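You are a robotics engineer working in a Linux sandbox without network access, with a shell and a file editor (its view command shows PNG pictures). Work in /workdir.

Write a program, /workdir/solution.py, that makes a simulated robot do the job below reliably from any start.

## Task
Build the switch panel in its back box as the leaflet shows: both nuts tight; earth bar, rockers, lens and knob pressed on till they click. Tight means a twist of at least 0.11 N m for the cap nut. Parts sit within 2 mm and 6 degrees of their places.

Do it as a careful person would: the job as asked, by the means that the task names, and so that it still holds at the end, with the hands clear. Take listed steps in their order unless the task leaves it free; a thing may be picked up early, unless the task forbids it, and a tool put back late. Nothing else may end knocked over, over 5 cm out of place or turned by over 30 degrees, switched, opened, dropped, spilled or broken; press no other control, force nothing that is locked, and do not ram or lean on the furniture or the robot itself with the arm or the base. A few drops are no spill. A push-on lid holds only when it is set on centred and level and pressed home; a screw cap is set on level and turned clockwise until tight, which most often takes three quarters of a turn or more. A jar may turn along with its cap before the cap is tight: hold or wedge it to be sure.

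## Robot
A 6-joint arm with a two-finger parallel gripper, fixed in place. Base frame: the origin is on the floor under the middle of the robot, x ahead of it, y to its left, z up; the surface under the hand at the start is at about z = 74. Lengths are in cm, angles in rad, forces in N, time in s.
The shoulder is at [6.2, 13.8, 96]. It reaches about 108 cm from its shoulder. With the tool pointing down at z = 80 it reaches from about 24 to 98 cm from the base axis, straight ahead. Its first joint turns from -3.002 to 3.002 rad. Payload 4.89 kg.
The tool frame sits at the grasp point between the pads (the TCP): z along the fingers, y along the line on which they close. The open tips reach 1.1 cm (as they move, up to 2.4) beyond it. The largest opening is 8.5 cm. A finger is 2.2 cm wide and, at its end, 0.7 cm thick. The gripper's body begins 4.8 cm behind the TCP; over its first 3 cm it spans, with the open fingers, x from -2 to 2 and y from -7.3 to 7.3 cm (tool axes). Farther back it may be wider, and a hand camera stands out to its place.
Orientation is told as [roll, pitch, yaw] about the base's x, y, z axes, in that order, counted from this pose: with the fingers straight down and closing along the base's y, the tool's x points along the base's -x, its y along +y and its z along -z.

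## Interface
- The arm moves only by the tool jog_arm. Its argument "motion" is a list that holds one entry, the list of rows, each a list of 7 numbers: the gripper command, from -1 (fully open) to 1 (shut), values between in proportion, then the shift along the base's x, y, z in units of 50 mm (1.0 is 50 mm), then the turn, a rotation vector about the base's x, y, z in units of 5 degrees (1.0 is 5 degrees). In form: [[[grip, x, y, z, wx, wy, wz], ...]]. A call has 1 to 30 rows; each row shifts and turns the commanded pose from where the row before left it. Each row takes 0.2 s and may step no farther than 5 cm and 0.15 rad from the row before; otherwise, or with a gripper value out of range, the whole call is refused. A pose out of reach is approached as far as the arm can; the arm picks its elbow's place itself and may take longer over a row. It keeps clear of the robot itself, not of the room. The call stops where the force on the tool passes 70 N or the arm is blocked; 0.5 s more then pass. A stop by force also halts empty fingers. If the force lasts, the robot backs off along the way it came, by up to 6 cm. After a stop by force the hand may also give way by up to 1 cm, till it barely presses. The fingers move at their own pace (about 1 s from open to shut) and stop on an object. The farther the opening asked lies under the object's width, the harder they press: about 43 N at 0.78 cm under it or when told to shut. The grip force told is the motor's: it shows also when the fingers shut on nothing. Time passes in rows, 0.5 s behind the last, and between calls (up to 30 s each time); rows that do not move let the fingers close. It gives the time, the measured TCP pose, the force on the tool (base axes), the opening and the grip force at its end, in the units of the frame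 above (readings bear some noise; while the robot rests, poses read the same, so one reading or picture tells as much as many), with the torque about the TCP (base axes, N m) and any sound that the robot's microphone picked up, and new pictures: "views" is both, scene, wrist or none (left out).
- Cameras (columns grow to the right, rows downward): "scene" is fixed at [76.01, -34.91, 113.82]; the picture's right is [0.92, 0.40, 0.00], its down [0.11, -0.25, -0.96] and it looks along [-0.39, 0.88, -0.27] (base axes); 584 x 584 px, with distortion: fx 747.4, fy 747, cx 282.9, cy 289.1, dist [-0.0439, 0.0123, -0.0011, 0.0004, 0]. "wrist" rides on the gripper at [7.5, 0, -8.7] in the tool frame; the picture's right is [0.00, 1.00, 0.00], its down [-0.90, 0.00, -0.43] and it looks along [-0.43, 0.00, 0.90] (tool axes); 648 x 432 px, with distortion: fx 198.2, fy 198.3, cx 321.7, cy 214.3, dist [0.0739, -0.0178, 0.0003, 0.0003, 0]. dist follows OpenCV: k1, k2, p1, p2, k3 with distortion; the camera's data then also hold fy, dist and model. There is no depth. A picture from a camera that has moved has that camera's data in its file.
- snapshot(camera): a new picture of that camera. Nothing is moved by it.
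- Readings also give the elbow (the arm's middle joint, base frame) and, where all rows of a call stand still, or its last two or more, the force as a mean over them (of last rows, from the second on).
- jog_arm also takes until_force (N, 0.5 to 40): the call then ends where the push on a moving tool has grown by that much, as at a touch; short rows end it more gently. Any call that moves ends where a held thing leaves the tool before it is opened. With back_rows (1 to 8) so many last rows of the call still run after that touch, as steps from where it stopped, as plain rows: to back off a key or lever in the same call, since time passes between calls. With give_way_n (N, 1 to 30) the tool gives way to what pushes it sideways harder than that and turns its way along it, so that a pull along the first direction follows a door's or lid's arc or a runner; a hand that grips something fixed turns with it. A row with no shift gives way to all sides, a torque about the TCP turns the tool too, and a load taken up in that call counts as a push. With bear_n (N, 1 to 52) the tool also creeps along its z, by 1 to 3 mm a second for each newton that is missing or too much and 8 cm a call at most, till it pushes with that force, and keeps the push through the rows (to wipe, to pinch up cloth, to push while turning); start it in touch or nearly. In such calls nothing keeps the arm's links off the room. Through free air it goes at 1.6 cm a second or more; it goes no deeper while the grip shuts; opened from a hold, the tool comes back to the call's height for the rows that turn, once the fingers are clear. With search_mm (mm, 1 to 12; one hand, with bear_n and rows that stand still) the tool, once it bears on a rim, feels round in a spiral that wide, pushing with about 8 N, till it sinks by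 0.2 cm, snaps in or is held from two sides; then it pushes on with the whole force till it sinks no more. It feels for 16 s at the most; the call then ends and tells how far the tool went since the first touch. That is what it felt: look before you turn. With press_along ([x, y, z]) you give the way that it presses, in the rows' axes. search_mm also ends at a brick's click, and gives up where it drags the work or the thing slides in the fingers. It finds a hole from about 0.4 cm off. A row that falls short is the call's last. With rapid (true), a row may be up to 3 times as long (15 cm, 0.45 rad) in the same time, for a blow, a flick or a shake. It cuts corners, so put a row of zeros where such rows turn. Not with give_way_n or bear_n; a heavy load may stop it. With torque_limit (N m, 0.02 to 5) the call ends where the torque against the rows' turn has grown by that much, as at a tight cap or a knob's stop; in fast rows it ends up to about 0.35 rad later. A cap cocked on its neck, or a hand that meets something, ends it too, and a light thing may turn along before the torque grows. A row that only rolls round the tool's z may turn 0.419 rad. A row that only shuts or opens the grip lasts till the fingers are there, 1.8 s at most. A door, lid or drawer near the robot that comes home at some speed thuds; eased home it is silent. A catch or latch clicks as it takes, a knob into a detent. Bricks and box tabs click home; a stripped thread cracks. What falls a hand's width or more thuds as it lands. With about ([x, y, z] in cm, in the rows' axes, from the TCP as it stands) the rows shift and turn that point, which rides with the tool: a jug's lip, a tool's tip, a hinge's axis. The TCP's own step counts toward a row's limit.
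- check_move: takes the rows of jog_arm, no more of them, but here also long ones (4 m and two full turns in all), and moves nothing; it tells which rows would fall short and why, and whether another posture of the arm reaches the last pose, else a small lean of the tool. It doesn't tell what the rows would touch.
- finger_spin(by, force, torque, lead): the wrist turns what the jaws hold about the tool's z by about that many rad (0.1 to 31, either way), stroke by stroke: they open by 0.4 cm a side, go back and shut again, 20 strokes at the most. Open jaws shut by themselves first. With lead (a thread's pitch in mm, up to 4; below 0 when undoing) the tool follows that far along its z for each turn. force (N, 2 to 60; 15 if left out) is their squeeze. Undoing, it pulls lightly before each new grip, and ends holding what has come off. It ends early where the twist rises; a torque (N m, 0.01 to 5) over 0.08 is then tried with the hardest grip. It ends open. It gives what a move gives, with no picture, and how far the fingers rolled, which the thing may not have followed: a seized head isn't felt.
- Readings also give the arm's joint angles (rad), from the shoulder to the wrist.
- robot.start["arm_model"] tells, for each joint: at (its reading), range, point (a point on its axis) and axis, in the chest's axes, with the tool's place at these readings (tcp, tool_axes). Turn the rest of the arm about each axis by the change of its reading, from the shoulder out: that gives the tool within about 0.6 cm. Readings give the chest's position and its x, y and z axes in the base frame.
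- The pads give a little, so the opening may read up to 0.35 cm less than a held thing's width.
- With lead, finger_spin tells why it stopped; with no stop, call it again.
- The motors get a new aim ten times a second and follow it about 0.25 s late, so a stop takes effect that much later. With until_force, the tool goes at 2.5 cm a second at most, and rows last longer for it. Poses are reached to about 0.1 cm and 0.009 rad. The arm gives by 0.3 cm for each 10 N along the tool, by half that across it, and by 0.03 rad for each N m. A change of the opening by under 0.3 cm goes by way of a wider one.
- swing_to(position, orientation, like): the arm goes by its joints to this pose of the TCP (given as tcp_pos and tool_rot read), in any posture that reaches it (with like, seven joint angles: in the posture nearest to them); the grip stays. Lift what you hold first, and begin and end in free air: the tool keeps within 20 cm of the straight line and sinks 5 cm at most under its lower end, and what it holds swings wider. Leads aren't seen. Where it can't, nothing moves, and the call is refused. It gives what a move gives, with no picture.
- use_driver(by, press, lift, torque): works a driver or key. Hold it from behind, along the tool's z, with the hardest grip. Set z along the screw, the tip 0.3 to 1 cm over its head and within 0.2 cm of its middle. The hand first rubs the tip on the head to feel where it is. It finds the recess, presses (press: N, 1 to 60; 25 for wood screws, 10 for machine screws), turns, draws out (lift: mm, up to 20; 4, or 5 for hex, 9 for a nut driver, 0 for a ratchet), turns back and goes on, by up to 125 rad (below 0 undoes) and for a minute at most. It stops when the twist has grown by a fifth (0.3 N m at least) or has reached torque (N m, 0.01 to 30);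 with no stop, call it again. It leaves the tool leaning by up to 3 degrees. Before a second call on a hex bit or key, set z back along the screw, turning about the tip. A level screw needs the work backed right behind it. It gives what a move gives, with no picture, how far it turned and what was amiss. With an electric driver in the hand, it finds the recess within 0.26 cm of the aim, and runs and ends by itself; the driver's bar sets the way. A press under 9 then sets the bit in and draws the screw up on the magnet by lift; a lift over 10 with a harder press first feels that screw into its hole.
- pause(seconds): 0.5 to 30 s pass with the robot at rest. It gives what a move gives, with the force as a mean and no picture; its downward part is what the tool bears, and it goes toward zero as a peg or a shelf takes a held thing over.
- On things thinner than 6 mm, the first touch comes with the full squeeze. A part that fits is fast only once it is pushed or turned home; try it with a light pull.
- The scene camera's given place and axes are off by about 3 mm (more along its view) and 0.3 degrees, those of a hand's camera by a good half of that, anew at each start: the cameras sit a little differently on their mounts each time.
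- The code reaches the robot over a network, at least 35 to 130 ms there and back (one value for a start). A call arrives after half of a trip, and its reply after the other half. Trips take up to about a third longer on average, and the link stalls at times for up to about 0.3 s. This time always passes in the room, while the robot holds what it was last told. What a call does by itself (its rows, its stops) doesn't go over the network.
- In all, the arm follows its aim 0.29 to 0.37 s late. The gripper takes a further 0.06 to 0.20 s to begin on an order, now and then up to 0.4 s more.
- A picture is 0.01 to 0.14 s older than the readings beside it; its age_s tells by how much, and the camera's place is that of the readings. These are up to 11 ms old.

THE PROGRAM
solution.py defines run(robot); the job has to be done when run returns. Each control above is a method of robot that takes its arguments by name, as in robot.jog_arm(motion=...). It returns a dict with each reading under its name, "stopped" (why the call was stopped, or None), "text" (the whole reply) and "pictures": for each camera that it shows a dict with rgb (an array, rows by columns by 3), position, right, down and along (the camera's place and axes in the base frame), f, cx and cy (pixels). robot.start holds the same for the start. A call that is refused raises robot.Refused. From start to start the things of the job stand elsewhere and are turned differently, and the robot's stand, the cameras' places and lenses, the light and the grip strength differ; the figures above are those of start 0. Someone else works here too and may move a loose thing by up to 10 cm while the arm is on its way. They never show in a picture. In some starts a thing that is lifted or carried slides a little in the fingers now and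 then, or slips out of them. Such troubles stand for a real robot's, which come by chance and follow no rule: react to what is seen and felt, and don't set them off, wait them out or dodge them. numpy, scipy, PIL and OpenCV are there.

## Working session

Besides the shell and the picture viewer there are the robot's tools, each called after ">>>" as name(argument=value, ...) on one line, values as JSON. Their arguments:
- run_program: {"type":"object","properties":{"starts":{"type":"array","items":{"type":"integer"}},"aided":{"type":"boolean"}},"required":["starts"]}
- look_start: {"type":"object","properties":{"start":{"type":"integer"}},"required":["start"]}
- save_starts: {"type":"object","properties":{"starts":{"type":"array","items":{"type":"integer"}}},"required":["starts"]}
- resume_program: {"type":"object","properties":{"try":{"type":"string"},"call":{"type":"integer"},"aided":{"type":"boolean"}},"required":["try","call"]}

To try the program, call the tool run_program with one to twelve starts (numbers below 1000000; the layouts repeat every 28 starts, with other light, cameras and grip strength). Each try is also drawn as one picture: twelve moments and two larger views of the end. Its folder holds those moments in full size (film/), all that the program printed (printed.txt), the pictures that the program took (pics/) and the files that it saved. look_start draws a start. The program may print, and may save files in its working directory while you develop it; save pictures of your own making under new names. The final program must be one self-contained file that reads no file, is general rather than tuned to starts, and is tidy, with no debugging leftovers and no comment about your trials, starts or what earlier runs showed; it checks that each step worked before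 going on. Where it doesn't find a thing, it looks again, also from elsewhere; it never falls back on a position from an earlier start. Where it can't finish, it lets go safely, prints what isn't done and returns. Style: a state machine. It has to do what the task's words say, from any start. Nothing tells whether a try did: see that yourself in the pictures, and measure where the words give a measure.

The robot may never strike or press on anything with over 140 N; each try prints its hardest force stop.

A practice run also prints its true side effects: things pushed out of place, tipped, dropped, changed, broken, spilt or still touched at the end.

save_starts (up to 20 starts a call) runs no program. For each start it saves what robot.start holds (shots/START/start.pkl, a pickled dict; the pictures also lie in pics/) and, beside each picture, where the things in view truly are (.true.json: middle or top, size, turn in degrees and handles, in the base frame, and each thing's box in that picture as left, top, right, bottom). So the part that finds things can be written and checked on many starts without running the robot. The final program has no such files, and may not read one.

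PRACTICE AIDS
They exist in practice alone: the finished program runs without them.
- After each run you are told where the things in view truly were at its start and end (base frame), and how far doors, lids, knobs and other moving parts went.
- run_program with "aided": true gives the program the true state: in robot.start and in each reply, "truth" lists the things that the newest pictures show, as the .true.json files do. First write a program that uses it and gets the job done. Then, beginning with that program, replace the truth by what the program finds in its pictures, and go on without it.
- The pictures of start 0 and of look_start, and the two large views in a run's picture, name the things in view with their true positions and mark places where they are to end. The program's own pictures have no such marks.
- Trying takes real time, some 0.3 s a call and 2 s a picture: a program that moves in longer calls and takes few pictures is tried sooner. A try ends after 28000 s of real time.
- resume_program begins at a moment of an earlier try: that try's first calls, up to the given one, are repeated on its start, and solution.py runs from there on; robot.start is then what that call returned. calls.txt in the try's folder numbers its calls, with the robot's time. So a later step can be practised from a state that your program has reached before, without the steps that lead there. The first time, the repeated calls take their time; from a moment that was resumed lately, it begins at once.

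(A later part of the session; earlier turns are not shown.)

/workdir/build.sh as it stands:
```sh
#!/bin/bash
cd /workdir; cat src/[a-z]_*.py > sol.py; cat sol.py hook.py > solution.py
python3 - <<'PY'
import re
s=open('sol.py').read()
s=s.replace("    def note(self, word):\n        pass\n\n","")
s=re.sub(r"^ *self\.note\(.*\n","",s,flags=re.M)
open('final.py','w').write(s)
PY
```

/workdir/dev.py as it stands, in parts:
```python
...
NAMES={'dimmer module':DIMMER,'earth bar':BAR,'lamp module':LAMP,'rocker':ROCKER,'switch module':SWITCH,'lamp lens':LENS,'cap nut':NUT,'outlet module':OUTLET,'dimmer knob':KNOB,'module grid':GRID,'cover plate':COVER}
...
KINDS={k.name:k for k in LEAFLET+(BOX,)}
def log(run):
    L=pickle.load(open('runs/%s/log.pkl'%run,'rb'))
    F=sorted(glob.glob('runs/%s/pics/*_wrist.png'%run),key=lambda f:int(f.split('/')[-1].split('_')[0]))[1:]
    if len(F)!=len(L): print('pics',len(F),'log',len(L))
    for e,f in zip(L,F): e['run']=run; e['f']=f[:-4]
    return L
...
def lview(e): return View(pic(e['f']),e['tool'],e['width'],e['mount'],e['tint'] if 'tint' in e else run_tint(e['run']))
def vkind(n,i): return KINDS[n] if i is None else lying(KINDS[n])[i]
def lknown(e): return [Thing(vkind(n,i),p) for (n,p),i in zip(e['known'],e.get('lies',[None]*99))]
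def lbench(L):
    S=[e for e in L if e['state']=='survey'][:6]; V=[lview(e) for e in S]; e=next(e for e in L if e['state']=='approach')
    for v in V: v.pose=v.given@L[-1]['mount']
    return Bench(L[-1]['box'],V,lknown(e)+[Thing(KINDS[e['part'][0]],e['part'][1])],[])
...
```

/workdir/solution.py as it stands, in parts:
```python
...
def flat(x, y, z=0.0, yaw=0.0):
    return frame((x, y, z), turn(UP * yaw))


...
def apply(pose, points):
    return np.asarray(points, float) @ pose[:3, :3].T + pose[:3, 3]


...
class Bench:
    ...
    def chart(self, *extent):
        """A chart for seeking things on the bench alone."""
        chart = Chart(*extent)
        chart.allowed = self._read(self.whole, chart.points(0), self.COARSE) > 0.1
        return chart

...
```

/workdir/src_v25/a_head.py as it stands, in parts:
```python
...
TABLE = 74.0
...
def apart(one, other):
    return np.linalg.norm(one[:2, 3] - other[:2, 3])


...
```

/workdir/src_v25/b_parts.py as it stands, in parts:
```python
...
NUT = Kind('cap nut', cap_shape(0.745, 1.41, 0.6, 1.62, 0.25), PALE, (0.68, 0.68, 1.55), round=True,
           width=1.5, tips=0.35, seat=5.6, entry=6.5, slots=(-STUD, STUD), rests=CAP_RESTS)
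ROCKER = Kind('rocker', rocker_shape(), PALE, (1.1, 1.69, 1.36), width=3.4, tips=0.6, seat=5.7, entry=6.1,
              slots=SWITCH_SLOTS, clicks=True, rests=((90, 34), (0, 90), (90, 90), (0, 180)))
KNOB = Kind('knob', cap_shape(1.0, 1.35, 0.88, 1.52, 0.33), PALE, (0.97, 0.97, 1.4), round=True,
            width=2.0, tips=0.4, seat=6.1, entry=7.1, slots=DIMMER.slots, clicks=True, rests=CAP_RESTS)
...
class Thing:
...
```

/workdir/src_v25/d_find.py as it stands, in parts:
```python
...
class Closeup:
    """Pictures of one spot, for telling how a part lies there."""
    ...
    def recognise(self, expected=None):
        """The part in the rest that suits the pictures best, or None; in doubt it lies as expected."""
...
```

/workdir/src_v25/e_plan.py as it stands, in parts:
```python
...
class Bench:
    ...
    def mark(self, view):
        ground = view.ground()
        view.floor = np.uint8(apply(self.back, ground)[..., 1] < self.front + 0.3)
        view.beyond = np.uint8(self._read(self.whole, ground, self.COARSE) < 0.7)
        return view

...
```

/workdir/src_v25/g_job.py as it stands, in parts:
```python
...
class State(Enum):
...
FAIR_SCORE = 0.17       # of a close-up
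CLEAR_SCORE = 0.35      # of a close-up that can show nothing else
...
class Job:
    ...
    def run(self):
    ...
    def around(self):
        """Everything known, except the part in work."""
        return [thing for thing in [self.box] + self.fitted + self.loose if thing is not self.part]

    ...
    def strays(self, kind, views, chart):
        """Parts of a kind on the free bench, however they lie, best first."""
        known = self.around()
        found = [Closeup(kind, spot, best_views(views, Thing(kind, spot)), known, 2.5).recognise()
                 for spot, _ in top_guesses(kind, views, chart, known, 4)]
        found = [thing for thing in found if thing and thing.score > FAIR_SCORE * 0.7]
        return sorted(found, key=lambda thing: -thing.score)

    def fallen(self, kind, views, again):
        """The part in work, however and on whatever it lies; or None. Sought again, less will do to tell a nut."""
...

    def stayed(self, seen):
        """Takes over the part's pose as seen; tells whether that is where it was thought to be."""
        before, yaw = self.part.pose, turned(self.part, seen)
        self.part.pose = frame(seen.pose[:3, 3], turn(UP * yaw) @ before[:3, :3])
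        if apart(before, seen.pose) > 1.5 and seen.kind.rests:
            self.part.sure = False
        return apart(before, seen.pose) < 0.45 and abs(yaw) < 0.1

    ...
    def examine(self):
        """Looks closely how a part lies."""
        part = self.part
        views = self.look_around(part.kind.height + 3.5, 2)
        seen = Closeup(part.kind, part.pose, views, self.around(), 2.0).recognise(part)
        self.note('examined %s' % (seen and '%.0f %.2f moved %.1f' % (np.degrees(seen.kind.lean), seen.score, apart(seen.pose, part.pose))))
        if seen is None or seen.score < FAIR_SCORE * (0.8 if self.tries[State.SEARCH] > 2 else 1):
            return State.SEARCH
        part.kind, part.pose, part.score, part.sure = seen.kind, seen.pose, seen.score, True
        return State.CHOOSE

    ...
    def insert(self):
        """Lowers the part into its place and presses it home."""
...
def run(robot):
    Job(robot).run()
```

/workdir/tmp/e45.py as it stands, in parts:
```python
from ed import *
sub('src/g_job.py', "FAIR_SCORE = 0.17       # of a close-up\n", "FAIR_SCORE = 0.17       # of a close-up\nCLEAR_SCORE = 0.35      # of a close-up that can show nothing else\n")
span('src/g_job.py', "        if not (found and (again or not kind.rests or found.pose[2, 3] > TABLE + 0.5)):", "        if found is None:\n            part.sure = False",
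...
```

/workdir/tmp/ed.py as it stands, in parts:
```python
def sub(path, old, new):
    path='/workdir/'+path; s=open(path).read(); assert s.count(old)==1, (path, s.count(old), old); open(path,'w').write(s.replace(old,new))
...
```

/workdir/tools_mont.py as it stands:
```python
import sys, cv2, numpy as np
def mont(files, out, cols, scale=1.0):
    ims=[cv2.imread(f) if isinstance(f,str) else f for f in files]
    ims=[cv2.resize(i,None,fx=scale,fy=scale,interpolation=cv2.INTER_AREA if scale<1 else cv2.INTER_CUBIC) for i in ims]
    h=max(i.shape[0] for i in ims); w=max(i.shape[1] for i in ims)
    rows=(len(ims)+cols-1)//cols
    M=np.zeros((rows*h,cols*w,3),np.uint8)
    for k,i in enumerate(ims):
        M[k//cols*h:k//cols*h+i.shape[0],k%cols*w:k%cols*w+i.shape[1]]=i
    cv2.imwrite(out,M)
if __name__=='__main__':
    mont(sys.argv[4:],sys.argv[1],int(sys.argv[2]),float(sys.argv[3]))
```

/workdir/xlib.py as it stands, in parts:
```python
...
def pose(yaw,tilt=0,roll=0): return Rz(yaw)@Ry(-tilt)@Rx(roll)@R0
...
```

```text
truly, at the start (base frame, cm): module grid middle [44.4, -43.6, 74.4], turned -137.0 degrees; lamp module middle [61.8, -30.7, 76.1], turned 150.0 degrees; switch module middle [57.9, -42.4, 75.7], turned 102.0 degrees; switch module middle [78.3, -48.3, 75.7], turned -79.0 degrees; switch module middle [68.8, -44.7, 75.7], turned -172.0 degrees; dimmer module middle [56.8, -27.3, 76.2], turned -92.0 degrees; outlet module middle [38.3, -39.6, 75.7], turned 168.0 degrees; cover plate middle [57.1, -60.1, 74.4], turned -134.0 degrees; earth bar middle [25.0, -77.3, 74.7], turned -54.0 degrees; cap nut middle [51.1, -30.8, 74.8], turned -150.0 degrees; cap nut middle [36.9, -87.7, 74.8], turned -119.0 degrees; rocker middle [36.4, -75.1,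 74.7], turned -20.0 degrees; rocker middle [39.0, -82.5, 74.7], turned -28.0 degrees; rocker middle [15.5, -76.0, 74.7], turned -103.0 degrees; lamp lens middle [25.4, -65.0, 74.6], turned -77.0 degrees; dimmer knob middle [29.5, -74.1, 74.7], turned 39.0 degrees
truly, at the end (base frame, cm): module grid middle [47.0, -57.0, 78.4], turned -135.0 degrees; lamp module middle [51.6, -52.4, 78.8], turned -135.0 degrees; switch module middle [46.1, -57.9, 78.4], turned 45.0 degrees; switch module middle [49.8, -54.3, 78.4], turned -135.0 degrees; switch module middle [47.9, -56.1, 78.4], turned 45.0 degrees; dimmer module middle [44.3, -59.7, 78.9], turned -135.0 degrees; outlet module middle [42.4, -61.6, 78.4], turned 45.0 degrees; cover plate middle [47.0, -57.0, 79.2], turned -135.0 degrees; cap nut middle [53.8, -50.2, 80.4], turned 99.0 degrees; cap nut middle [40.2, -63.7, 80.4], turned 168.0 degrees; rocker middle [49.8, -54.3, 80.4], turned -135.0 degrees; rocker middle [47.9, -56.1, 80.4], turned -135.0 degrees; rocker middle [46.1, -57.9, 80.4], turned -135.0 degrees; lamp lens middle [51.6, -52.4, 80.8], turned -122.0 degrees; dimmer knob middle [44.3, -59.7, 80.9], turned -21.0 degrees; back box middle [47.0, -57.0, 77.4], turned -135.0 degrees
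  [674] choose -> WITHDRAW
  [677] withdraw -> DONE
The panel is built.
                                                                                                                                                                                                                                                                                                                                                                                                                                                                                                                                                                                                                                                                                                                                                                                                                                                                                                                                                                                                                                                                                                                                                                                                                                                                                                                                                                                                                                                                                                                                                                                                                                                                                                                                                                                                                                                                                                                                                                                                                                                                                                                                                                                                                                                                                                                                                                                                                        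                                                                        
calls 677 real 2030 cpu 59

start 247: the program ran to its end; ended at 1557 s after 626 calls; force stops 0; side effects: none; picture: runs/033_start247/film.png
truly, at the start (base frame, cm): module grid middle [34.7, 62.0, 74.4], turned -36.0 degrees; lamp module middle [46.9, 87.0, 76.1], turned 82.0 degrees; switch module middle [43.5, 65.1, 75.7], turned 43.0 degrees; switch module middle [41.4, 79.0, 75.7], turned -65.0 degrees; switch module middle [25.8, 76.1, 75.7], turned 180.0 degrees; dimmer module middle [16.1, 79.3, 76.2], turned -19.0 degrees; outlet module middle [35.2, 74.1, 75.7], turned -45.0 degrees; cover plate middle [58.6, 74.6, 74.4], turned -46.0 degrees; earth bar middle [75.5, 55.9, 74.7], turned -47.0 degrees; cap nut middle [54.0, 52.8, 74.8], turned 72.0 degrees; rocker middle [60.5, 33.9, 74.7], turned -13.0 degrees; rocker middle [66.0, 47.9, 74.7], turned -55.0 degrees; rocker middle [84.5, 47.5, 74.7], turned 165.0 degrees; lamp lens middle [66.5, 54.4, 74.6], turned 101.0 degrees; dimmer knob middle [63.4, 28.9, 74.7], turned -47.0 degrees
truly, at the end (base frame, cm): module grid middle [53.4, 64.7, 78.4], turned -45.0 degrees; lamp module middle [48.8, 69.3, 78.8], turned 135.0 degrees; switch module middle [54.3, 63.8, 78.4], turned -45.0 degrees; switch module middle [52.5, 65.6, 78.4], turned -45.0 degrees; switch module middle [50.6, 67.5, 78.4], turned -45.0 degrees; dimmer module middle [56.2, 62.0, 78.9], turned 135.0 degrees; outlet module middle [58.0, 60.1, 78.4], turned 135.0 degrees; cover plate middle [53.4, 64.7, 79.2], turned 135.0 degrees; cap nut middle [60.2, 58.0, 80.4], turned 173.0 degrees; cap nut middle [46.6, 71.5, 80.4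], turned 160.0 degrees; rocker middle [54.3, 63.8, 80.4], turned -45.0 degrees; rocker middle [52.5, 65.6, 80.4], turned 135.0 degrees; rocker middle [50.6, 67.5, 80.4], turned -45.0 degrees; lamp lens middle [48.8, 69.3, 80.8], turned -65.0 degrees; dimmer knob middle [56.2, 62.0, 80.9], turned -107.0 degrees; back box middle [53.4, 64.7, 77.4], turned -45.0 degrees
truly, parts that move: door lever turns from 0 (shut) to 40 (open) degrees: -0 at the start, -0 to -0 on the way, -0 at the end
  [623] choose -> WITHDRAW
  [626] withdraw -> DONE
The panel is built.
                                                                                                                                                                                                                                                                                                                                                                                                                                                                                                                                                                                                                                                                                                                                                                                                                                                                                                                                                                                                                                                                                                                                                                                                                                                                                                                                                                                                                                                                                                                                                                                                                                                                                                                                                                                                                                                                                                    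                                                                                                                                                                                                                                                                                                                                                                                                                                                                                                                                                                                            
calls 626 real 2007 cpu 82
```

```bash
cd /workdir && cp safe_026.py solution.py; cat > tmp/pr.sh <<'SH'
#!/bin/bash
# pr.sh RUN FROM_PATTERN N
grep -v '^ *$' runs/$1/printed.txt | awk -v p="$2" '$0~p{f=1} f' | grep -v "^   over\|^   touch\|^   held\|^   pressed\|^   seat\|grasp -> CARRY\|slipped\|spun\|twist\|search -> CHOOSE\|carry -> \|crowded\|heard" | sed 's/examined/ex/; s/ | true tilt/ |/; s/  */ /g' | cut -c1-${4:-120} | head -${3:-60}
SH
chmod +x tmp/pr.sh; echo == 239; tmp/pr.sh 033_start239 'outlet @' 14; echo == 241; tmp/pr.sh 033_start241 'cap nut @' 90; for s in $(seq 236 247); do echo -n "$s drops $(grep -c '^DROP' runs/033_start$s/printed.txt) lost $(grep -c 'LOST at' runs/033_start$s/printed.txt); "; done
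```

```text
== 239
[237] t493 outlet @[-30.9 -6.9] fit 5.4
DROP outlet
 LOST at [-10. -3.4 7.2] from [-31.2 -7.1 0. ]
 lump None | 105 at [-17.9 -36.7 -71.8] d 34.3
 [263] search -> SEARCH
 lump None | 105 at [-17.9 -36.7 -71.8] d 34.3
 [274] search -> SURVEY
box [39.23 57.59 74. ] -44.95 mount [ 0.11 -0.01 -0.02] [-0. 0. 0.] [('cov', 0.97), ('lam', 0.57), ('dim', 0.72), ('roc'
 [292] survey -> CHOOSE
 [292] choose -> SURVEY
box [39.23 57.59 74. ] -44.95 mount [ 0.11 -0.01 -0.02] [-0. 0. 0.] [('cov', 0.96), ('lam', 0.56), ('dim', 0.76), ('roc'
 [310] survey -> CHOOSE
 [310] choose -> SURVEY
box [39.23 57.59 74. ] -44.95 mount [ 0.11 -0.01 -0.02] [-0. 0. 0.] [('cov', 0.94), ('lam', 0.6), ('dim', 0.69), ('roc',
== 241
[395] t815 cap nut @[ -0.6 -20.4] fit 3.1
 probe -0.06 left 1.26 off [-0.1 -0.07] F[0.2, 0.2, 0.8]
[421] t1022 cap nut @[22. 1.5] fit 3.1
DROP cap nut
 LOST at [10.3 0.1 7.8] from [22. 1.5 0. ]
 lump 0.00 [1. 0.8 3.6] at [19.1 0.2 0. ] yaw 108 | 87 at [17.5 1.9 0.7] d 7.3
 ex 90 0.22 moved 0.0 | 87 at [17.5 1.9 0.7] d 2.8
[461] t1105 cap nut @[19.4 -0.2] MOVE w1.6 tilt -0.78 3.2
 [464] approach -> CHOOSE
[464] t1110 cap nut @[19.3 -0.1] MOVE w1.6 tilt -0.78 3.2
 [467] approach -> CHOOSE
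[467] t1114 knob @[17.5 0.7] MOVE w2.0 tilt 0.00 3.6
 [471] approach -> CHOOSE
[471] t1124 cap nut @[19.3 -0.1] RIGHT w1.5 tilt -0.86 3.1
 [482] grasp -> CHOOSE
 ex 90 0.25 moved 0.3 | 87 at [17.5 1.9 0.7] d 2.6
[494] t1174 cap nut @[19.6 -0. ] MOVE w1.6 tilt 0.78 3.2
 [504] grasp -> CHOOSE
 ex 90 0.28 moved 1.4 | 87 at [17.5 1.9 0.7] d 3.4
[515] t1214 cap nut @[19.9 0.7] MOVE w1.6 tilt -0.78 3.2
 [523] stopped in row 3: the held thing left the tool F[0.5, 0.4, 0.7] w0.72 []
 [526] grasp -> CHOOSE
 ex 90 0.31 moved 0.6 | 87 at [16.8 1.7 0.7] d 3.0
[540] t1264 knob @[17.7 1.9] MOVE w2.0 tilt 0.00 3.6
 [543] approach -> CHOOSE
[543] t1273 cap nut @[19.1 0.9] MOVE w1.6 tilt 0.78 3.2
 [546] approach -> SEARCH
 lump 0.00 [0.8 0.8 3.4] at [19. 1.1 0. ] yaw 108 | 87 at [16.8 1.7 0.7] d 2.4
[559] t1304 cap nut @[19. 1.1] MOVE w1.6 tilt 0.00 3.2
 [570] grasp -> SEARCH
 lump 0.00 [0.8 0.8 3.4] at [19. 1.1 0. ] yaw 104 | 87 at [16.8 1.7 0.7] d 2.3
 ex 90 0.36 moved 0.2 | 87 at [16.8 1.7 0.7] d 2.4
[594] t1376 cap nut @[19.1 1.2] MOVE w1.6 tilt 0.78 3.2
 [597] approach -> SEARCH
 lump 0.00 [0.8 0.8 3.6] at [18.9 1.1 0. ] yaw 198 | 87 at [16.8 1.7 0.7] d 2.4
[610] t1410 cap nut @[18.9 1.1] MOVE w1.6 tilt 0.00 3.2
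 [621] grasp -> SEARCH
 lump 0.00 [0.8 0.8 3.6] at [19. 1.1 0. ] yaw 108 | 87 at [16.8 1.7 0.7] d 2.2
 ex 90 0.31 moved 0.1 | 87 at [16.8 1.7 0.7] d 2.3
[645] t1484 cap nut @[19.2 1.2] MOVE w1.6 tilt -0.78 3.2
 [648] approach -> CHOOSE
[648] t1489 cap nut @[19.1 1.3] MOVE w1.6 tilt 0.78 3.2
 [658] grasp -> CHOOSE
 ex 90 0.24 moved 0.9 | 87 at [15.7 1.3 0.7] d 3.4
[669] t1529 knob @[17.1 1.6] MOVE w2.0 tilt 0.00 3.6
 [672] approach -> CHOOSE
[672] t1538 cap nut @[18.3 1. ] MOVE w1.6 tilt 0.00 3.2
 [675] approach -> CHOOSE
[675] t1542 cap nut @[18.4 0.9] MOVE w1.6 tilt 0.00 3.2
 [683] grasp -> CHOOSE
 ex 90 0.28 moved 0.5 | 87 at [15.7 1.3 0.7] d 3.0
[694] t1571 cap nut @[18.2 1.1] MOVE w1.5 tilt 0.78 3.1
 ex 90 0.26 moved 0.1 | 87 at [15.7 1.3 0.7] d 7.9
[722] t1627 cap nut @[21. -4.5] RIGHT w1.5 tilt 0.71 3.1
 [725] approach -> CHOOSE
[725] t1633 cap nut @[20.7 -4.5] RIGHT w1.5 tilt 0.71 3.1
 [735] grasp -> CHOOSE
 ex 90 0.25 moved 0.3 | 87 at [15.7 1.3 0.7] d 7.5
[749] t1678 cap nut @[20.8 -4.1] RIGHT w1.5 tilt -0.86 3.1
 [761] grasp -> CHOOSE
 ex 90 0.19 moved 0.1 | 87 at [15.7 1.3 0.7] d 7.7
[774] t1731 cap nut @[20.9 -4.2] MOVE w1.6 tilt 0.00 3.2
 ex 90 0.22 moved 0.3 | 87 at [15.7 1.3 0.7] d 7.5
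[802] t1786 cap nut @[21.3 -4.2] RIGHT w1.5 tilt -0.86 3.1
 [812] grasp -> CHOOSE
 ex 90 0.18 moved 0.3 | 87 at [15.7 1.3 0.7] d 7.8
 [826] give_up -> DONE
Not fitted: cap nut, rocker, rocker, rocker, knob, lens.
calls 826 real 2130 cpu 88
236 drops 3 lost 5; 237 drops 4 lost 4; 238 drops 4 lost 4; 239 drops 2 lost 2; 240 drops 4 lost 4; 241 drops 3 lost 5; 242 drops 4 lost 4; 243 drops 4 lost 4; 244 drops 4 lost 4; 245 drops 4 lost 4; 246 drops 4 lost 4; 247 drops 4 lost 4; 
```

```bash
cd /workdir && sed -n '/^class Closeup/,/^def carve/p' src/d_find.py | head -110
```

```text
class Closeup:
    """Pictures of one spot, for telling how a part lies there."""

    def __init__(self, kind, spot, views, known, reach=1.5):
        self.kind, self.reach = kind.upright, reach
        self.known = [thing for thing in known if apart(thing.pose, spot) < 24]
        self.half, self.z = int(7.5 * np.linalg.norm(np.ptp(self.kind.shape.extent(), axis=0))), self.kind.height / 2
        self.chart = Chart(flat(*spot[:3, 3]), *[0.1 * self.half + reach] * 2, 0.1)
        self.views, self.layers = [], []
        for view in views:
            bench, seen = self.chart.colour([view], ('bench',), self.z, self.known)
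            seen *= 1 - sample(view.beyond, view.project(self.chart.points(self.z)))
            if view.shows(apply(spot, [self.z * UP]))[0]:
                colour = self.chart.colour([view], kind.colours, self.z)[0]
                self.views.append(view)
                self.layers.append(((1 - bench) * seen, seen, colour * seen))

    def masks(self, kind, pose):
        lowest = 0.8 * kind.height if self.kind is NUT else 0.0     # a nut's sides mirror the bench
        hulls = [apply(pose, np.maximum(points, (-np.inf, -np.inf, lowest))) for points in kind.shape.hulls()]
        return [self.chart.silhouette(hulls, view.eye, self.z) for view in self.views]

    def guesses(self, kind):
        """The poses that lay a silhouette best over what is not bench."""
        yaws = [0.0] if kind.round else np.arange(0, kind.period - 0.01, np.pi / 18)
        edge = int(round(self.reach / 0.1))
        inner = np.s_[edge:edge + 2 * self.half + 1]
        scores = np.array([sum(cv2.matchTemplate(2 * solid - seen, mask[inner, inner], cv2.TM_CCORR)
                               for mask, (solid, seen, _) in zip(self.masks(kind, pose), self.layers))
                           for pose in (self.chart.pose @ flat(0, 0, 0, yaw) for yaw in yaws)])
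        best = scores.max((1, 2))
        peaks = [at for at in np.argsort(-best) if best[at] >= max(best[at - 1], best[(at + 1) % len(yaws)])]
        shifts = [0.1 * np.array(np.unravel_index(score.argmax(), score.shape)[::-1]) - self.reach for score in scores]
        return [self.chart.pose @ flat(*shifts[at], 0, yaws[at]) for at in peaks[:4]]

    def fit(self, kind, pose):
        """The part fitted from a pose, scored by its edges, its silhouette and its colour."""
        pose, support = fit_edges(kind.shape, pose, self.views, kind.freedom, (0.25, 0.15, 0.1, 0.06), self.known)
        shared = joined = coloured = 0.0
        for mask, (solid, seen, colour) in zip(self.masks(kind, pose), self.layers):
            shared += (mask * solid).sum()
            joined += (mask * seen + (cv2.dilate(mask, np.ones((15, 15))) - mask) * solid).sum()
            coloured += (mask * colour).sum()
        score = support * (shared / max(joined, 1)) ** 2 * min(1.0, 2.5 * coloured / max(shared, 1))
        return Thing(kind, pose, score * (1.6 if self.kind is NUT else 1.0))

    def detail(self, thing):
        """A weight that favours the rest which explains more of the pictures."""
        if self.kind is BAR:
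            return 0.3 + self.brass(thing)
        edges = sum(len(thing.kind.shape.edges(apply(inverse(thing.pose), view.eye))[0]) for view in self.views)
        return edges ** 0.3 * (0.5 if thing.kind is NUT and self.streaks(thing) > 0.045 else 1.0)

    def streaks(self, thing):
        """How uneven the brightness is over the middle of a top face; a nut's knurled side is, its top is not."""
        points = Chart(thing.pose, 0.3, 0.3, 0.06).points(thing.kind.height)
        patches = [np.log(sample(view.image[..., 1], view.project(points)) + 4) for view in self.views]
        return np.median([np.std(patch - cv2.GaussianBlur(patch, (0, 0), 3)) for patch in patches])

    def brass(self, thing):
        """The share of the bar's strip that shows as such."""
        top = thing.pose @ thing.kind.shape.pose
        strip = apply(top, skin([block(3.0, 0.2, BAR.height, BAR.height)], 0.2))
        brass, weights = 0.35 * 0.05, 0.05
        for view in self.views:
            eye = apply(inverse(top), view.eye) - BAR.height * UP
            weight = max(0.0, eye[2] / np.linalg.norm(eye) - 0.15) * view.shows(strip)
            brass += np.mean(weight * (1 - sample(view.colour('green', 'bench'), view.project(strip)[None])[0]))
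            weights += np.mean(weight)
        return brass / weights

    def recognise(self, expected=None):
        """The part in the rest that suits the pictures best, or None; in doubt it lies as expected."""
        def merit(thing):
            foreseen = expected and thing.kind is expected.kind and abs(turned(expected, thing)) < 0.6
            return thing.score * self.detail(thing) * (1.1 if foreseen else 1.0)

        kinds = [self.kind] + lying(self.kind) if self.views else []
        return max((self.fit(kind, pose) for kind in kinds for pose in self.guesses(kind)), key=merit, default=None)


def carve(kind, views, points, known):
```

```bash
cd /workdir && cat > tmp/rv1.py <<'PY'
import sys; sys.path.insert(0,'.')
from dev import *
from multiprocessing import Pool
def run_(run):
    L=log(run); b=lbench(L); out=[]; i=0; n=0
    while i<len(L):
        if L[i]['state']!='examine': i+=1; continue
        G=L[i:i+4]; i+=4; e=G[0]; kind=KINDS[e['part'][0]]
        if kind not in (NUT,KNOB,ROCKER): continue
        if run=='030_start213' and e['n']>480: continue
        V=[b.mark(lview(g)) for g in G]; K=lknown(e); part=Thing(vkind(kind.name,e['lie']),e['part'][1])
        seen=Closeup(part.kind,part.pose,V,K,2.0).recognise(part)
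        if not seen: continue
        T=[t for g in G for t in g['truth'] or [] if t['name'] in NAMES]
        t=min(T,key=lambda t:np.linalg.norm(seen.pose[:2,3]-t['centre'][:2]))
        s='%s %d %s %.0f %.2f is %s/%s:'%(run[1:3]+run[9:],e['n'],kind.name[-4:],np.degrees(seen.kind.lean),seen.score,t['name'][-4:],t['tilt'])
        for k in (NUT,KNOB,ROCKER):
            if k is kind: continue
            O=[o for o in K if o.kind.upright is k and o.pose[2,3]<TABLE+.3]; o=min(O,key=lambda o:apart(o.pose,seen.pose),default=None)
            r=Closeup(k,seen.pose,V,[x for x in K if x is not o],1.0).recognise()
            s+=' %s %s'%(k.name[-4:], r and '%.0f %.2f d%.1f'%(np.degrees(r.kind.lean),r.score-seen.score,apart(r.pose,seen.pose)))
        out.append(s)
    return out
if __name__=='__main__':
    R=[r.split('/')[1] for p in sys.argv[1:] for r in sorted(glob.glob('runs/'+p))]
    with Pool(2) as p:
        for o in p.imap(run_,R):
            if o: print('\n'.join(o),flush=True)
PY
time python3 tmp/rv1.py '033_*' '032_*' '030_*' > tmp/rv1.txt 2>&1; wc -l tmp/rv1.txt; grep 33241 tmp/rv1.txt; echo; python3 - <<'PY'
import re
rows=[]
for l in open('/workdir/tmp/rv1.txt'):
    m=re.match(r'(\d+) (\d+) +(\w+) (\d+) (\S+) is +(\w+)/(\S+):(.*)',l)
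    if not m or m.group(3)!=m.group(6): continue
    d=[float(x) for x in re.findall(r' (-?\d\.\d\d) d',m.group(8))]
    rows.append((max(d or [-1]),l.strip()))
rows.sort(reverse=True); print(len(rows)); print('\n'.join(r[1] for r in rows[:12]))
PY
```

```text
86 tmp/rv1.txt
33241 452  nut 90 0.22 is knob/0: knob 0 0.31 d0.3 cker 90 -0.04 d1.1
33241 487  nut 90 0.25 is knob/0: knob 0 0.29 d0.3 cker 90 -0.05 d1.0
33241 508  nut 90 0.28 is knob/0: knob 0 0.22 d0.3 cker 90 -0.06 d1.1
33241 531  nut 90 0.31 is knob/0: knob 0 0.10 d0.3 cker 180 -0.17 d1.0
33241 587  nut 90 0.36 is knob/0: knob 0 0.10 d0.3 cker 180 -0.12 d1.0
33241 638  nut 90 0.31 is knob/0: knob 0 0.14 d0.3 cker 0 -0.07 d1.1
33241 662  nut 90 0.24 is knob/0: knob 0 0.24 d0.2 cker 0 -0.11 d1.0
33241 687  nut 90 0.28 is knob/0: knob 0 0.17 d0.1 cker 180 -0.08 d0.8
33241 715  nut 90 0.26 is knob/0: knob 0 0.42 d0.1 cker 180 -0.15 d0.2
33241 740  nut 90 0.25 is knob/0: knob 0 0.41 d0.1 cker 180 -0.16 d0.2
33241 765  nut 90 0.19 is knob/0: knob 0 0.48 d0.0 cker 180 -0.09 d0.1
33241 793  nut 90 0.22 is knob/0: knob 0 0.45 d0.1 cker 34 -0.13 d0.4
33241 816  nut 90 0.18 is knob/0: knob 0 0.42 d0.2 cker 180 -0.09 d0.3

73
32215 149 knob 0 0.26 is knob/86:  nut 90 0.04 d0.1 cker 180 0.01 d0.5
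32215 118 knob 90 0.29 is knob/86:  nut 90 -0.01 d0.2 cker 180 -0.00 d0.2
30208 391  nut 90 0.40 is  nut/87: knob 90 -0.19 d0.5 cker 180 -0.19 d1.0
30208 252  nut 90 0.43 is  nut/87: knob 90 -0.25 d0.4 cker 0 -0.22 d1.0
30206 418  nut 90 0.36 is  nut/87: knob 90 -0.22 d0.5 cker 90 -0.27 d1.2
32217 262 knob 90 0.47 is knob/86:  nut 90 -0.23 d0.1 cker 180 -0.37 d0.2
32216 114 knob 90 0.49 is knob/90:  nut 90 -0.25 d0.3 cker 180 -0.23 d0.9
30208 335  nut 90 0.44 is  nut/87: knob 180 -0.23 d0.4 cker 180 -0.24 d1.0
32217 475 cker 0 0.38 is cker/34:  nut 90 -0.25 d0.9 knob 90 -0.24 d0.8
30213 320  nut 90 0.34 is  nut/87: knob 0 -0.24 d0.1 cker 180 -0.32 d0.3
30213 348  nut 90 0.35 is  nut/87: knob 0 -0.25 d0.2 cker 90 -0.33 d0.0
32216 143 knob 90 0.54 is knob/86:  nut 90 -0.26 d0.1 cker 90 -0.45 d0.1
real	1m32.437s
user	2m48.299s
sys	0m2.546s
```

```bash
cd /workdir && cat > tmp/e46.py <<'PY'
from ed import *
sub('src/g_job.py', '''    def stayed(self, seen):''', '''    def mistaken(self, seen, views):
        """Whether what seems to be the part is a neighbour of its colour, knocked there; then they change places."""
        kind = seen.kind.upright
        rivals = [thing for thing in self.loose if thing.kind.rests and thing.kind.upright is not kind
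                  and thing.kind.colours == kind.colours and apart(thing.pose, seen.pose) < 12]
        for rival in sorted(rivals, key=lambda thing: apart(thing.pose, seen.pose)):
            others = [thing for thing in self.around() if thing is not rival]
            there = Closeup(rival.kind, seen.pose, views, others, 1.0).recognise()
            if there and there.score > max(seen.score + 0.08, CLEAR_SCORE) and apart(there.pose, seen.pose) < 0.6:
                self.part.pose = flat(*rival.pose[:2, 3], TABLE)
                rival.kind, rival.pose, rival.score = there.kind, there.pose, there.score
                return True
        return False

    def stayed(self, seen):''')
sub('src/g_job.py', '''        if seen is None or seen.score < FAIR_SCORE * (0.8 if self.tries[State.SEARCH] > 2 else 1):
            return State.SEARCH
''', '''        least = FAIR_SCORE * (0.8 if self.tries[State.SEARCH] > 2 else 1)
        if seen is None or self.mistaken(seen, views) or seen.score < least:
            return State.SEARCH
''')
PY
(cd tmp && python3 e46.py) && ./build.sh && cp safe_026.py solution.py && cat > tmp/rv2.py <<'PY'
import sys; sys.path.insert(0,'.')
from dev import *
L=log('033_start241'); b=lbench(L)
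S=[e for e in L if e['state']=='search' and e['n']>430][:4]; X=[e for e in L if e['state']=='examine' and e['n']>=452][:4]
e=X[0]; K=lknown(e); j=Job.__new__(Job); j.bench=b; j.box=K[0]; j.steps=[(NUT,9.6)]
j.fitted=[t for t in K[1:] if t.pose[2,3]>TABLE+.3]; j.part=Thing(vkind('cap nut',e['lie']),e['part'][1],handled=True)
j.loose=[t for t in K[1:] if t.pose[2,3]<=TABLE+.3]+[j.part]
V=[b.mark(lview(g)) for g in X]; seen=Closeup(NUT,j.part.pose,V,j.around(),2.0).recognise(j.part)
t=time.time(); print(j.mistaken(seen,V), time.time()-t, apply(b.back,j.part.pose[:3,3]).round(1))
V=[b.mark(lview(g)) for g in S]
print([(round(t.score,2),np.degrees(t.kind.lean),apply(b.back,t.pose[:3,3]).round(1)) for t in j.strays(NUT,V,b.chart(j.part.pose,22,22,.15))])
f=j.fallen(NUT,V,True); print(f and (apply(b.back,f.pose[:3,3]).round(1),f.kind.face))
PY
python3 tmp/rv2.py
```

```text
True 0.36122798919677734 [17.5  0.7  0. ]
[(np.float64(0.56), np.float64(90.0), array([17.5,  1.9,  0. ]))]
(array([17.7,  1.6,  0. ]), (0.9000003814697266, 0.40000038146972655, np.float64(2.799999999999997)))
```

```bash
cd /workdir && for s in 237 238; do echo "== $s"; tmp/pr.sh 033_start$s 'survey -> CHOOSE' 200 100 | grep -v " fit [0-9.]*$\|LOST\|^box" | head -48; done
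```

```text
== 237
 [33] survey -> CHOOSE
DROP grid
 lump 0.95 [10.7 2.9 0.8] at [-3. -7.2 0. ] yaw 179 | 0 at [-3. -7.2 0.4] d 0.1
[78] t164 grid @[-3. -7.2] MOVE w3.1 tilt 0.00 4.7
 [109] stopped in row 8: it sank and bears again, or is held from two sides F[0.5, 3.2, 1.8] w5.81 [
 searched left -0.30 off [ 0.21 -0.08] F[0.5, 3.2, 1.8]
[153] t331 switch @[-30.9 10.1] MOVE w3.8 tilt 0.26 5.4
DROP lamp
 [254] grasp -> SEARCH
 lump 0.00 [1.9 1.3 4.4] at [-6.6 0.3 4.6] yaw 90 | 29 at [-6.5 0.3 5.8] d 0.3
[265] t535 lamp @[-6.6 0.3] MOVE w3.8 tilt 0.00 5.4
 ex 0 0.69 moved 0.5 | 0 at [-7.5 -9.7 2.1] d 0.5
 [329] stopped in row 8: it sank and bears again, or is held from two sides F[0.6, -0.5, 0.8] w5.83 
 searched left -0.02 off [-0.08 -0.02] F[0.6, -0.5, 0.8]
DROP cap nut
 lump 0.00 [0.7 0.6 3.2] at [-0.9 -5.4 0. ] yaw 117 | 180 at [-0.7 -5.5 0.8] d 3.1
 ex 180 0.63 moved 0.0 | 180 at [-0.7 -5.5 0.8] d 0.0
[370] t734 cap nut @[-0.7 -5.6] RIGHT w1.5 tilt 0.71 3.1
 [373] approach -> SEARCH
 lump 0.00 [0.3 0.4 1.4] at [-6.8 -0.3 7.2] yaw 45 | 180 at [-0.7 -5.5 0.8] d 0.0
 ex 180 0.62 moved 0.0 | 180 at [-0.7 -5.5 0.8] d 0.0
[397] t791 cap nut @[-0.7 -5.5] RIGHT w1.5 tilt 0.71 3.1
 ex 90 0.51 moved 0.2 | 87 at [ -0.8 -13.4 0.7] d 0.2
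[423] t844 cap nut @[ -0.8 -13.4] RIGHT w1.5 tilt -0.86 3.1
 ex 0 0.76 moved 0.1 | 0 at [ -2.9 -11.9 0.8] d 0.1
 probe -0.05 left 1.18 off [-0.01 0.03] F[0.0, 0.1, 0.4]
[478] t1131 cap nut @[5.4 5.2] MOVE w1.5 tilt -0.52 3.1
 probe -0.04 left 1.22 off [0.05 0.02] F[0.4, 0.5, 0.9]
[594] t1882 knob @[27.2 20.9] MOVE w2.0 tilt 0.00 3.6
DROP lens
 lump 0.00 [0.7 0.7 3. ] at [-9.8 2.8 5. ] yaw 45 | 0 at [-9.8 2.8 6.3] d 0.0
[655] t1996 lens @[-9.8 2.8] MOVE w1.4 tilt 0.00 3.0
 ex 0 0.55 moved 0.2 | 0 at [-16.8 4.2 0.6] d 0.1
 [701] choose -> WITHDRAW
 [704] withdraw -> DONE
The panel is built.
calls 704 real 2669 cpu 61
== 238
 [33] survey -> CHOOSE
DROP earth bar
 lump 0.00 [3.6 0.7 3. ] at [20.2 8.5 0. ] yaw 225 | 0 at [20.2 8.4 0.7] d 0.1
 ex 0 0.59 moved 0.0 | 0 at [20.2 8.4 0.7] d 0.1
DROP switch
 lump 0.00 [2.1 1.3 5.8] at [-24.4 1.5 0. ] yaw 198 | 0 at [-24.3 1.4 1.7] d 0.5
 ex 0 0.00 moved 2.2 | 0 at [-17. -9.4 1.7] d 20.7
 [147] examine -> SEARCH
 lump None | 0 at [-17. -9.4 1.7] d 20.7
 ex 83 0.10 moved 2.4 | 0 at [-17. -9.4 1.7] d 28.8
 [171] examine -> SEARCH
 lump None | 0 at [-17. -9.4 1.7] d 28.8
 ex 180 0.90 moved 0.4 | 0 at [-17. -9.4 1.7] d 11.7
There is no room to take the switch.
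 [232] choose -> SURVEY
 [251] survey -> CHOOSE
 ex 0 0.58 moved 0.0 | 0 at [-24.3 1.4 1.7] d 0.0
 [299] stopped in row 8: it sank and bears again, or is held from two sides F[0.1, 0.1, 0.5] w3.80 [
 searched left 0.01 off [0.1 0.01] F[0.1, 0.1, 0.5]
[346] t728 cover @[-1.3 8.6] MOVE w0.9 tilt 0.00 2.5
 [423] it turns too hard, or the strokes slip, at about 0.14 N m F[-0.2, 0.4, 0.5] w2.32 []
 probe -0.03 left 1.17 off [0. 0.02] F[-1.1, -0.1, 0.2]
 searched left -0.03 off [-0.25 -0.02] F[-1.6, -2.0, 7.4]
 probe -0.04 left 1.21 off [0.11 0.15] F[0.7, -0.2, 0.8]
DROP rocker
 lump 0.00 [1.6 1. 3.4] at [26.3 9.7 0. ] yaw 119 | 180 at [26.3 9.6 0.7] d 3.8
 ex 180 0.55 moved 0.0 | 180 at [26.3 9.6 0.7] d 0.1
[500] t1496 rocker @[26.4 9.7] RIGHT w3.4 tilt -0.86 5.0
 ex 90 0.56 moved 0.1 | 90 at [25.9 8.8 1.1] d 0.1
[531] t1569 rocker @[26. 8.9] RIGHT w3.4 tilt -0.86 5.0
 ex 0 0.69 moved 0.1 | 0 at [26.6 8.6 0.7] d 0.1
 searched left 0.02 off [ 0.1 -0.01] F[-0.7, 0.6, 1.1]
DROP lens
 lump 0.00 [0.7 0.7 2.8] at [ 13.5 -11.1 0. ] yaw 225 | 0 at [ 13.5 -11.1 0.6] d 0.0
 ex 0 0.59 moved 0.0 | 0 at [ 13.5 -11.1 0.6] d 0.0
 [697] choose -> WITHDRAW
 [700] withdraw -> DONE
The panel is built.
calls 700 real 2468 cpu 101
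```

```bash
cd /workdir && ls -la && md5sum solution.py safe_026.py final.py && cat build.sh && wc -l final.py safe_026.py src/*
```

```text
total 592
drwxr-xr-x  16 agent agent  4096 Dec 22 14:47 .
drwxr-xr-x  22 root  root   4096 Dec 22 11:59 ..
-rw-r--r--   1 agent agent  6261 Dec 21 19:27 ba.py
-rwxr-xr-x   1 agent agent   282 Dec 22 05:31 build.sh
-rw-r--r--   1 agent agent 94590 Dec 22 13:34 cand_a.py
-rw-r--r--   1 agent agent  4389 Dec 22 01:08 dev.py
-rw-r--r--   1 agent agent 96648 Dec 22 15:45 final.py
-rw-r--r--   1 agent agent  1228 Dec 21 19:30 geo.py
-rw-r--r--   1 agent agent  4406 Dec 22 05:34 hook.py
drwxr-xr-x   2 agent agent  4096 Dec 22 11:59 pics
drwxr-xr-x 191 agent agent  4096 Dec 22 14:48 runs
-rw-r--r--   1 agent agent 91111 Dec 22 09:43 safe_026.py
-rw-r--r--   1 agent agent  3376 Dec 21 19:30 shapes.py
drwxr-xr-x  90 agent agent  4096 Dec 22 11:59 shots
-rw-r--r--   1 agent agent 97585 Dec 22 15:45 sol.py
-rw-r--r--   1 agent agent 91111 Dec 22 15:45 solution.py
drwxr-xr-x   2 agent agent  4096 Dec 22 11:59 src
drwxr-xr-x   2 agent agent  4096 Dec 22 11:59 src_v12
drwxr-xr-x   2 agent agent  4096 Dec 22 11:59 src_v19
drwxr-xr-x   2 agent agent  4096 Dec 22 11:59 src_v20
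drwxr-xr-x   2 agent agent  4096 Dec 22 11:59 src_v21
drwxr-xr-x   2 agent agent  4096 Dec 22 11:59 src_v22
drwxr-xr-x   2 agent agent  4096 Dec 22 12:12 src_v23_base
drwxr-xr-x   2 agent agent  4096 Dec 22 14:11 src_v24
drwxr-xr-x   2 agent agent  4096 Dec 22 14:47 src_v25
drwxr-xr-x   3 agent agent  4096 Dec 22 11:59 start0
drwxr-xr-x   2 agent agent 12288 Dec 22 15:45 tmp
-rw-r--r--   1 agent agent   622 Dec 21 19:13 tools_mont.py
-rw-r--r--   1 agent agent  1301 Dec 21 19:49 x1.py
-rw-r--r--   1 agent agent  3456 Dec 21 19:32 xlib.py
7ac935b1e421dd37317697dcbeaf8c1b  solution.py
7ac935b1e421dd37317697dcbeaf8c1b  safe_026.py
41daada348f809c15ac5fe9dae8c4021  final.py
#!/bin/bash
cd /workdir; cat src/[a-z]_*.py > sol.py; cat sol.py hook.py > solution.py
python3 - <<'PY'
import re
s=open('sol.py').read()
s=s.replace("    def note(self, word):\n        pass\n\n","")
s=re.sub(r"^ *self\.note\(.*\n","",s,flags=re.M)
open('final.py','w').write(s)
PY
  1920 final.py
  1836 safe_026.py
   186 src/a_head.py
   264 src/b_parts.py
   144 src/c_view.py
   407 src/d_find.py
   261 src/e_plan.py
    95 src/f_arm.py
   578 src/g_job.py
  5691 total
```

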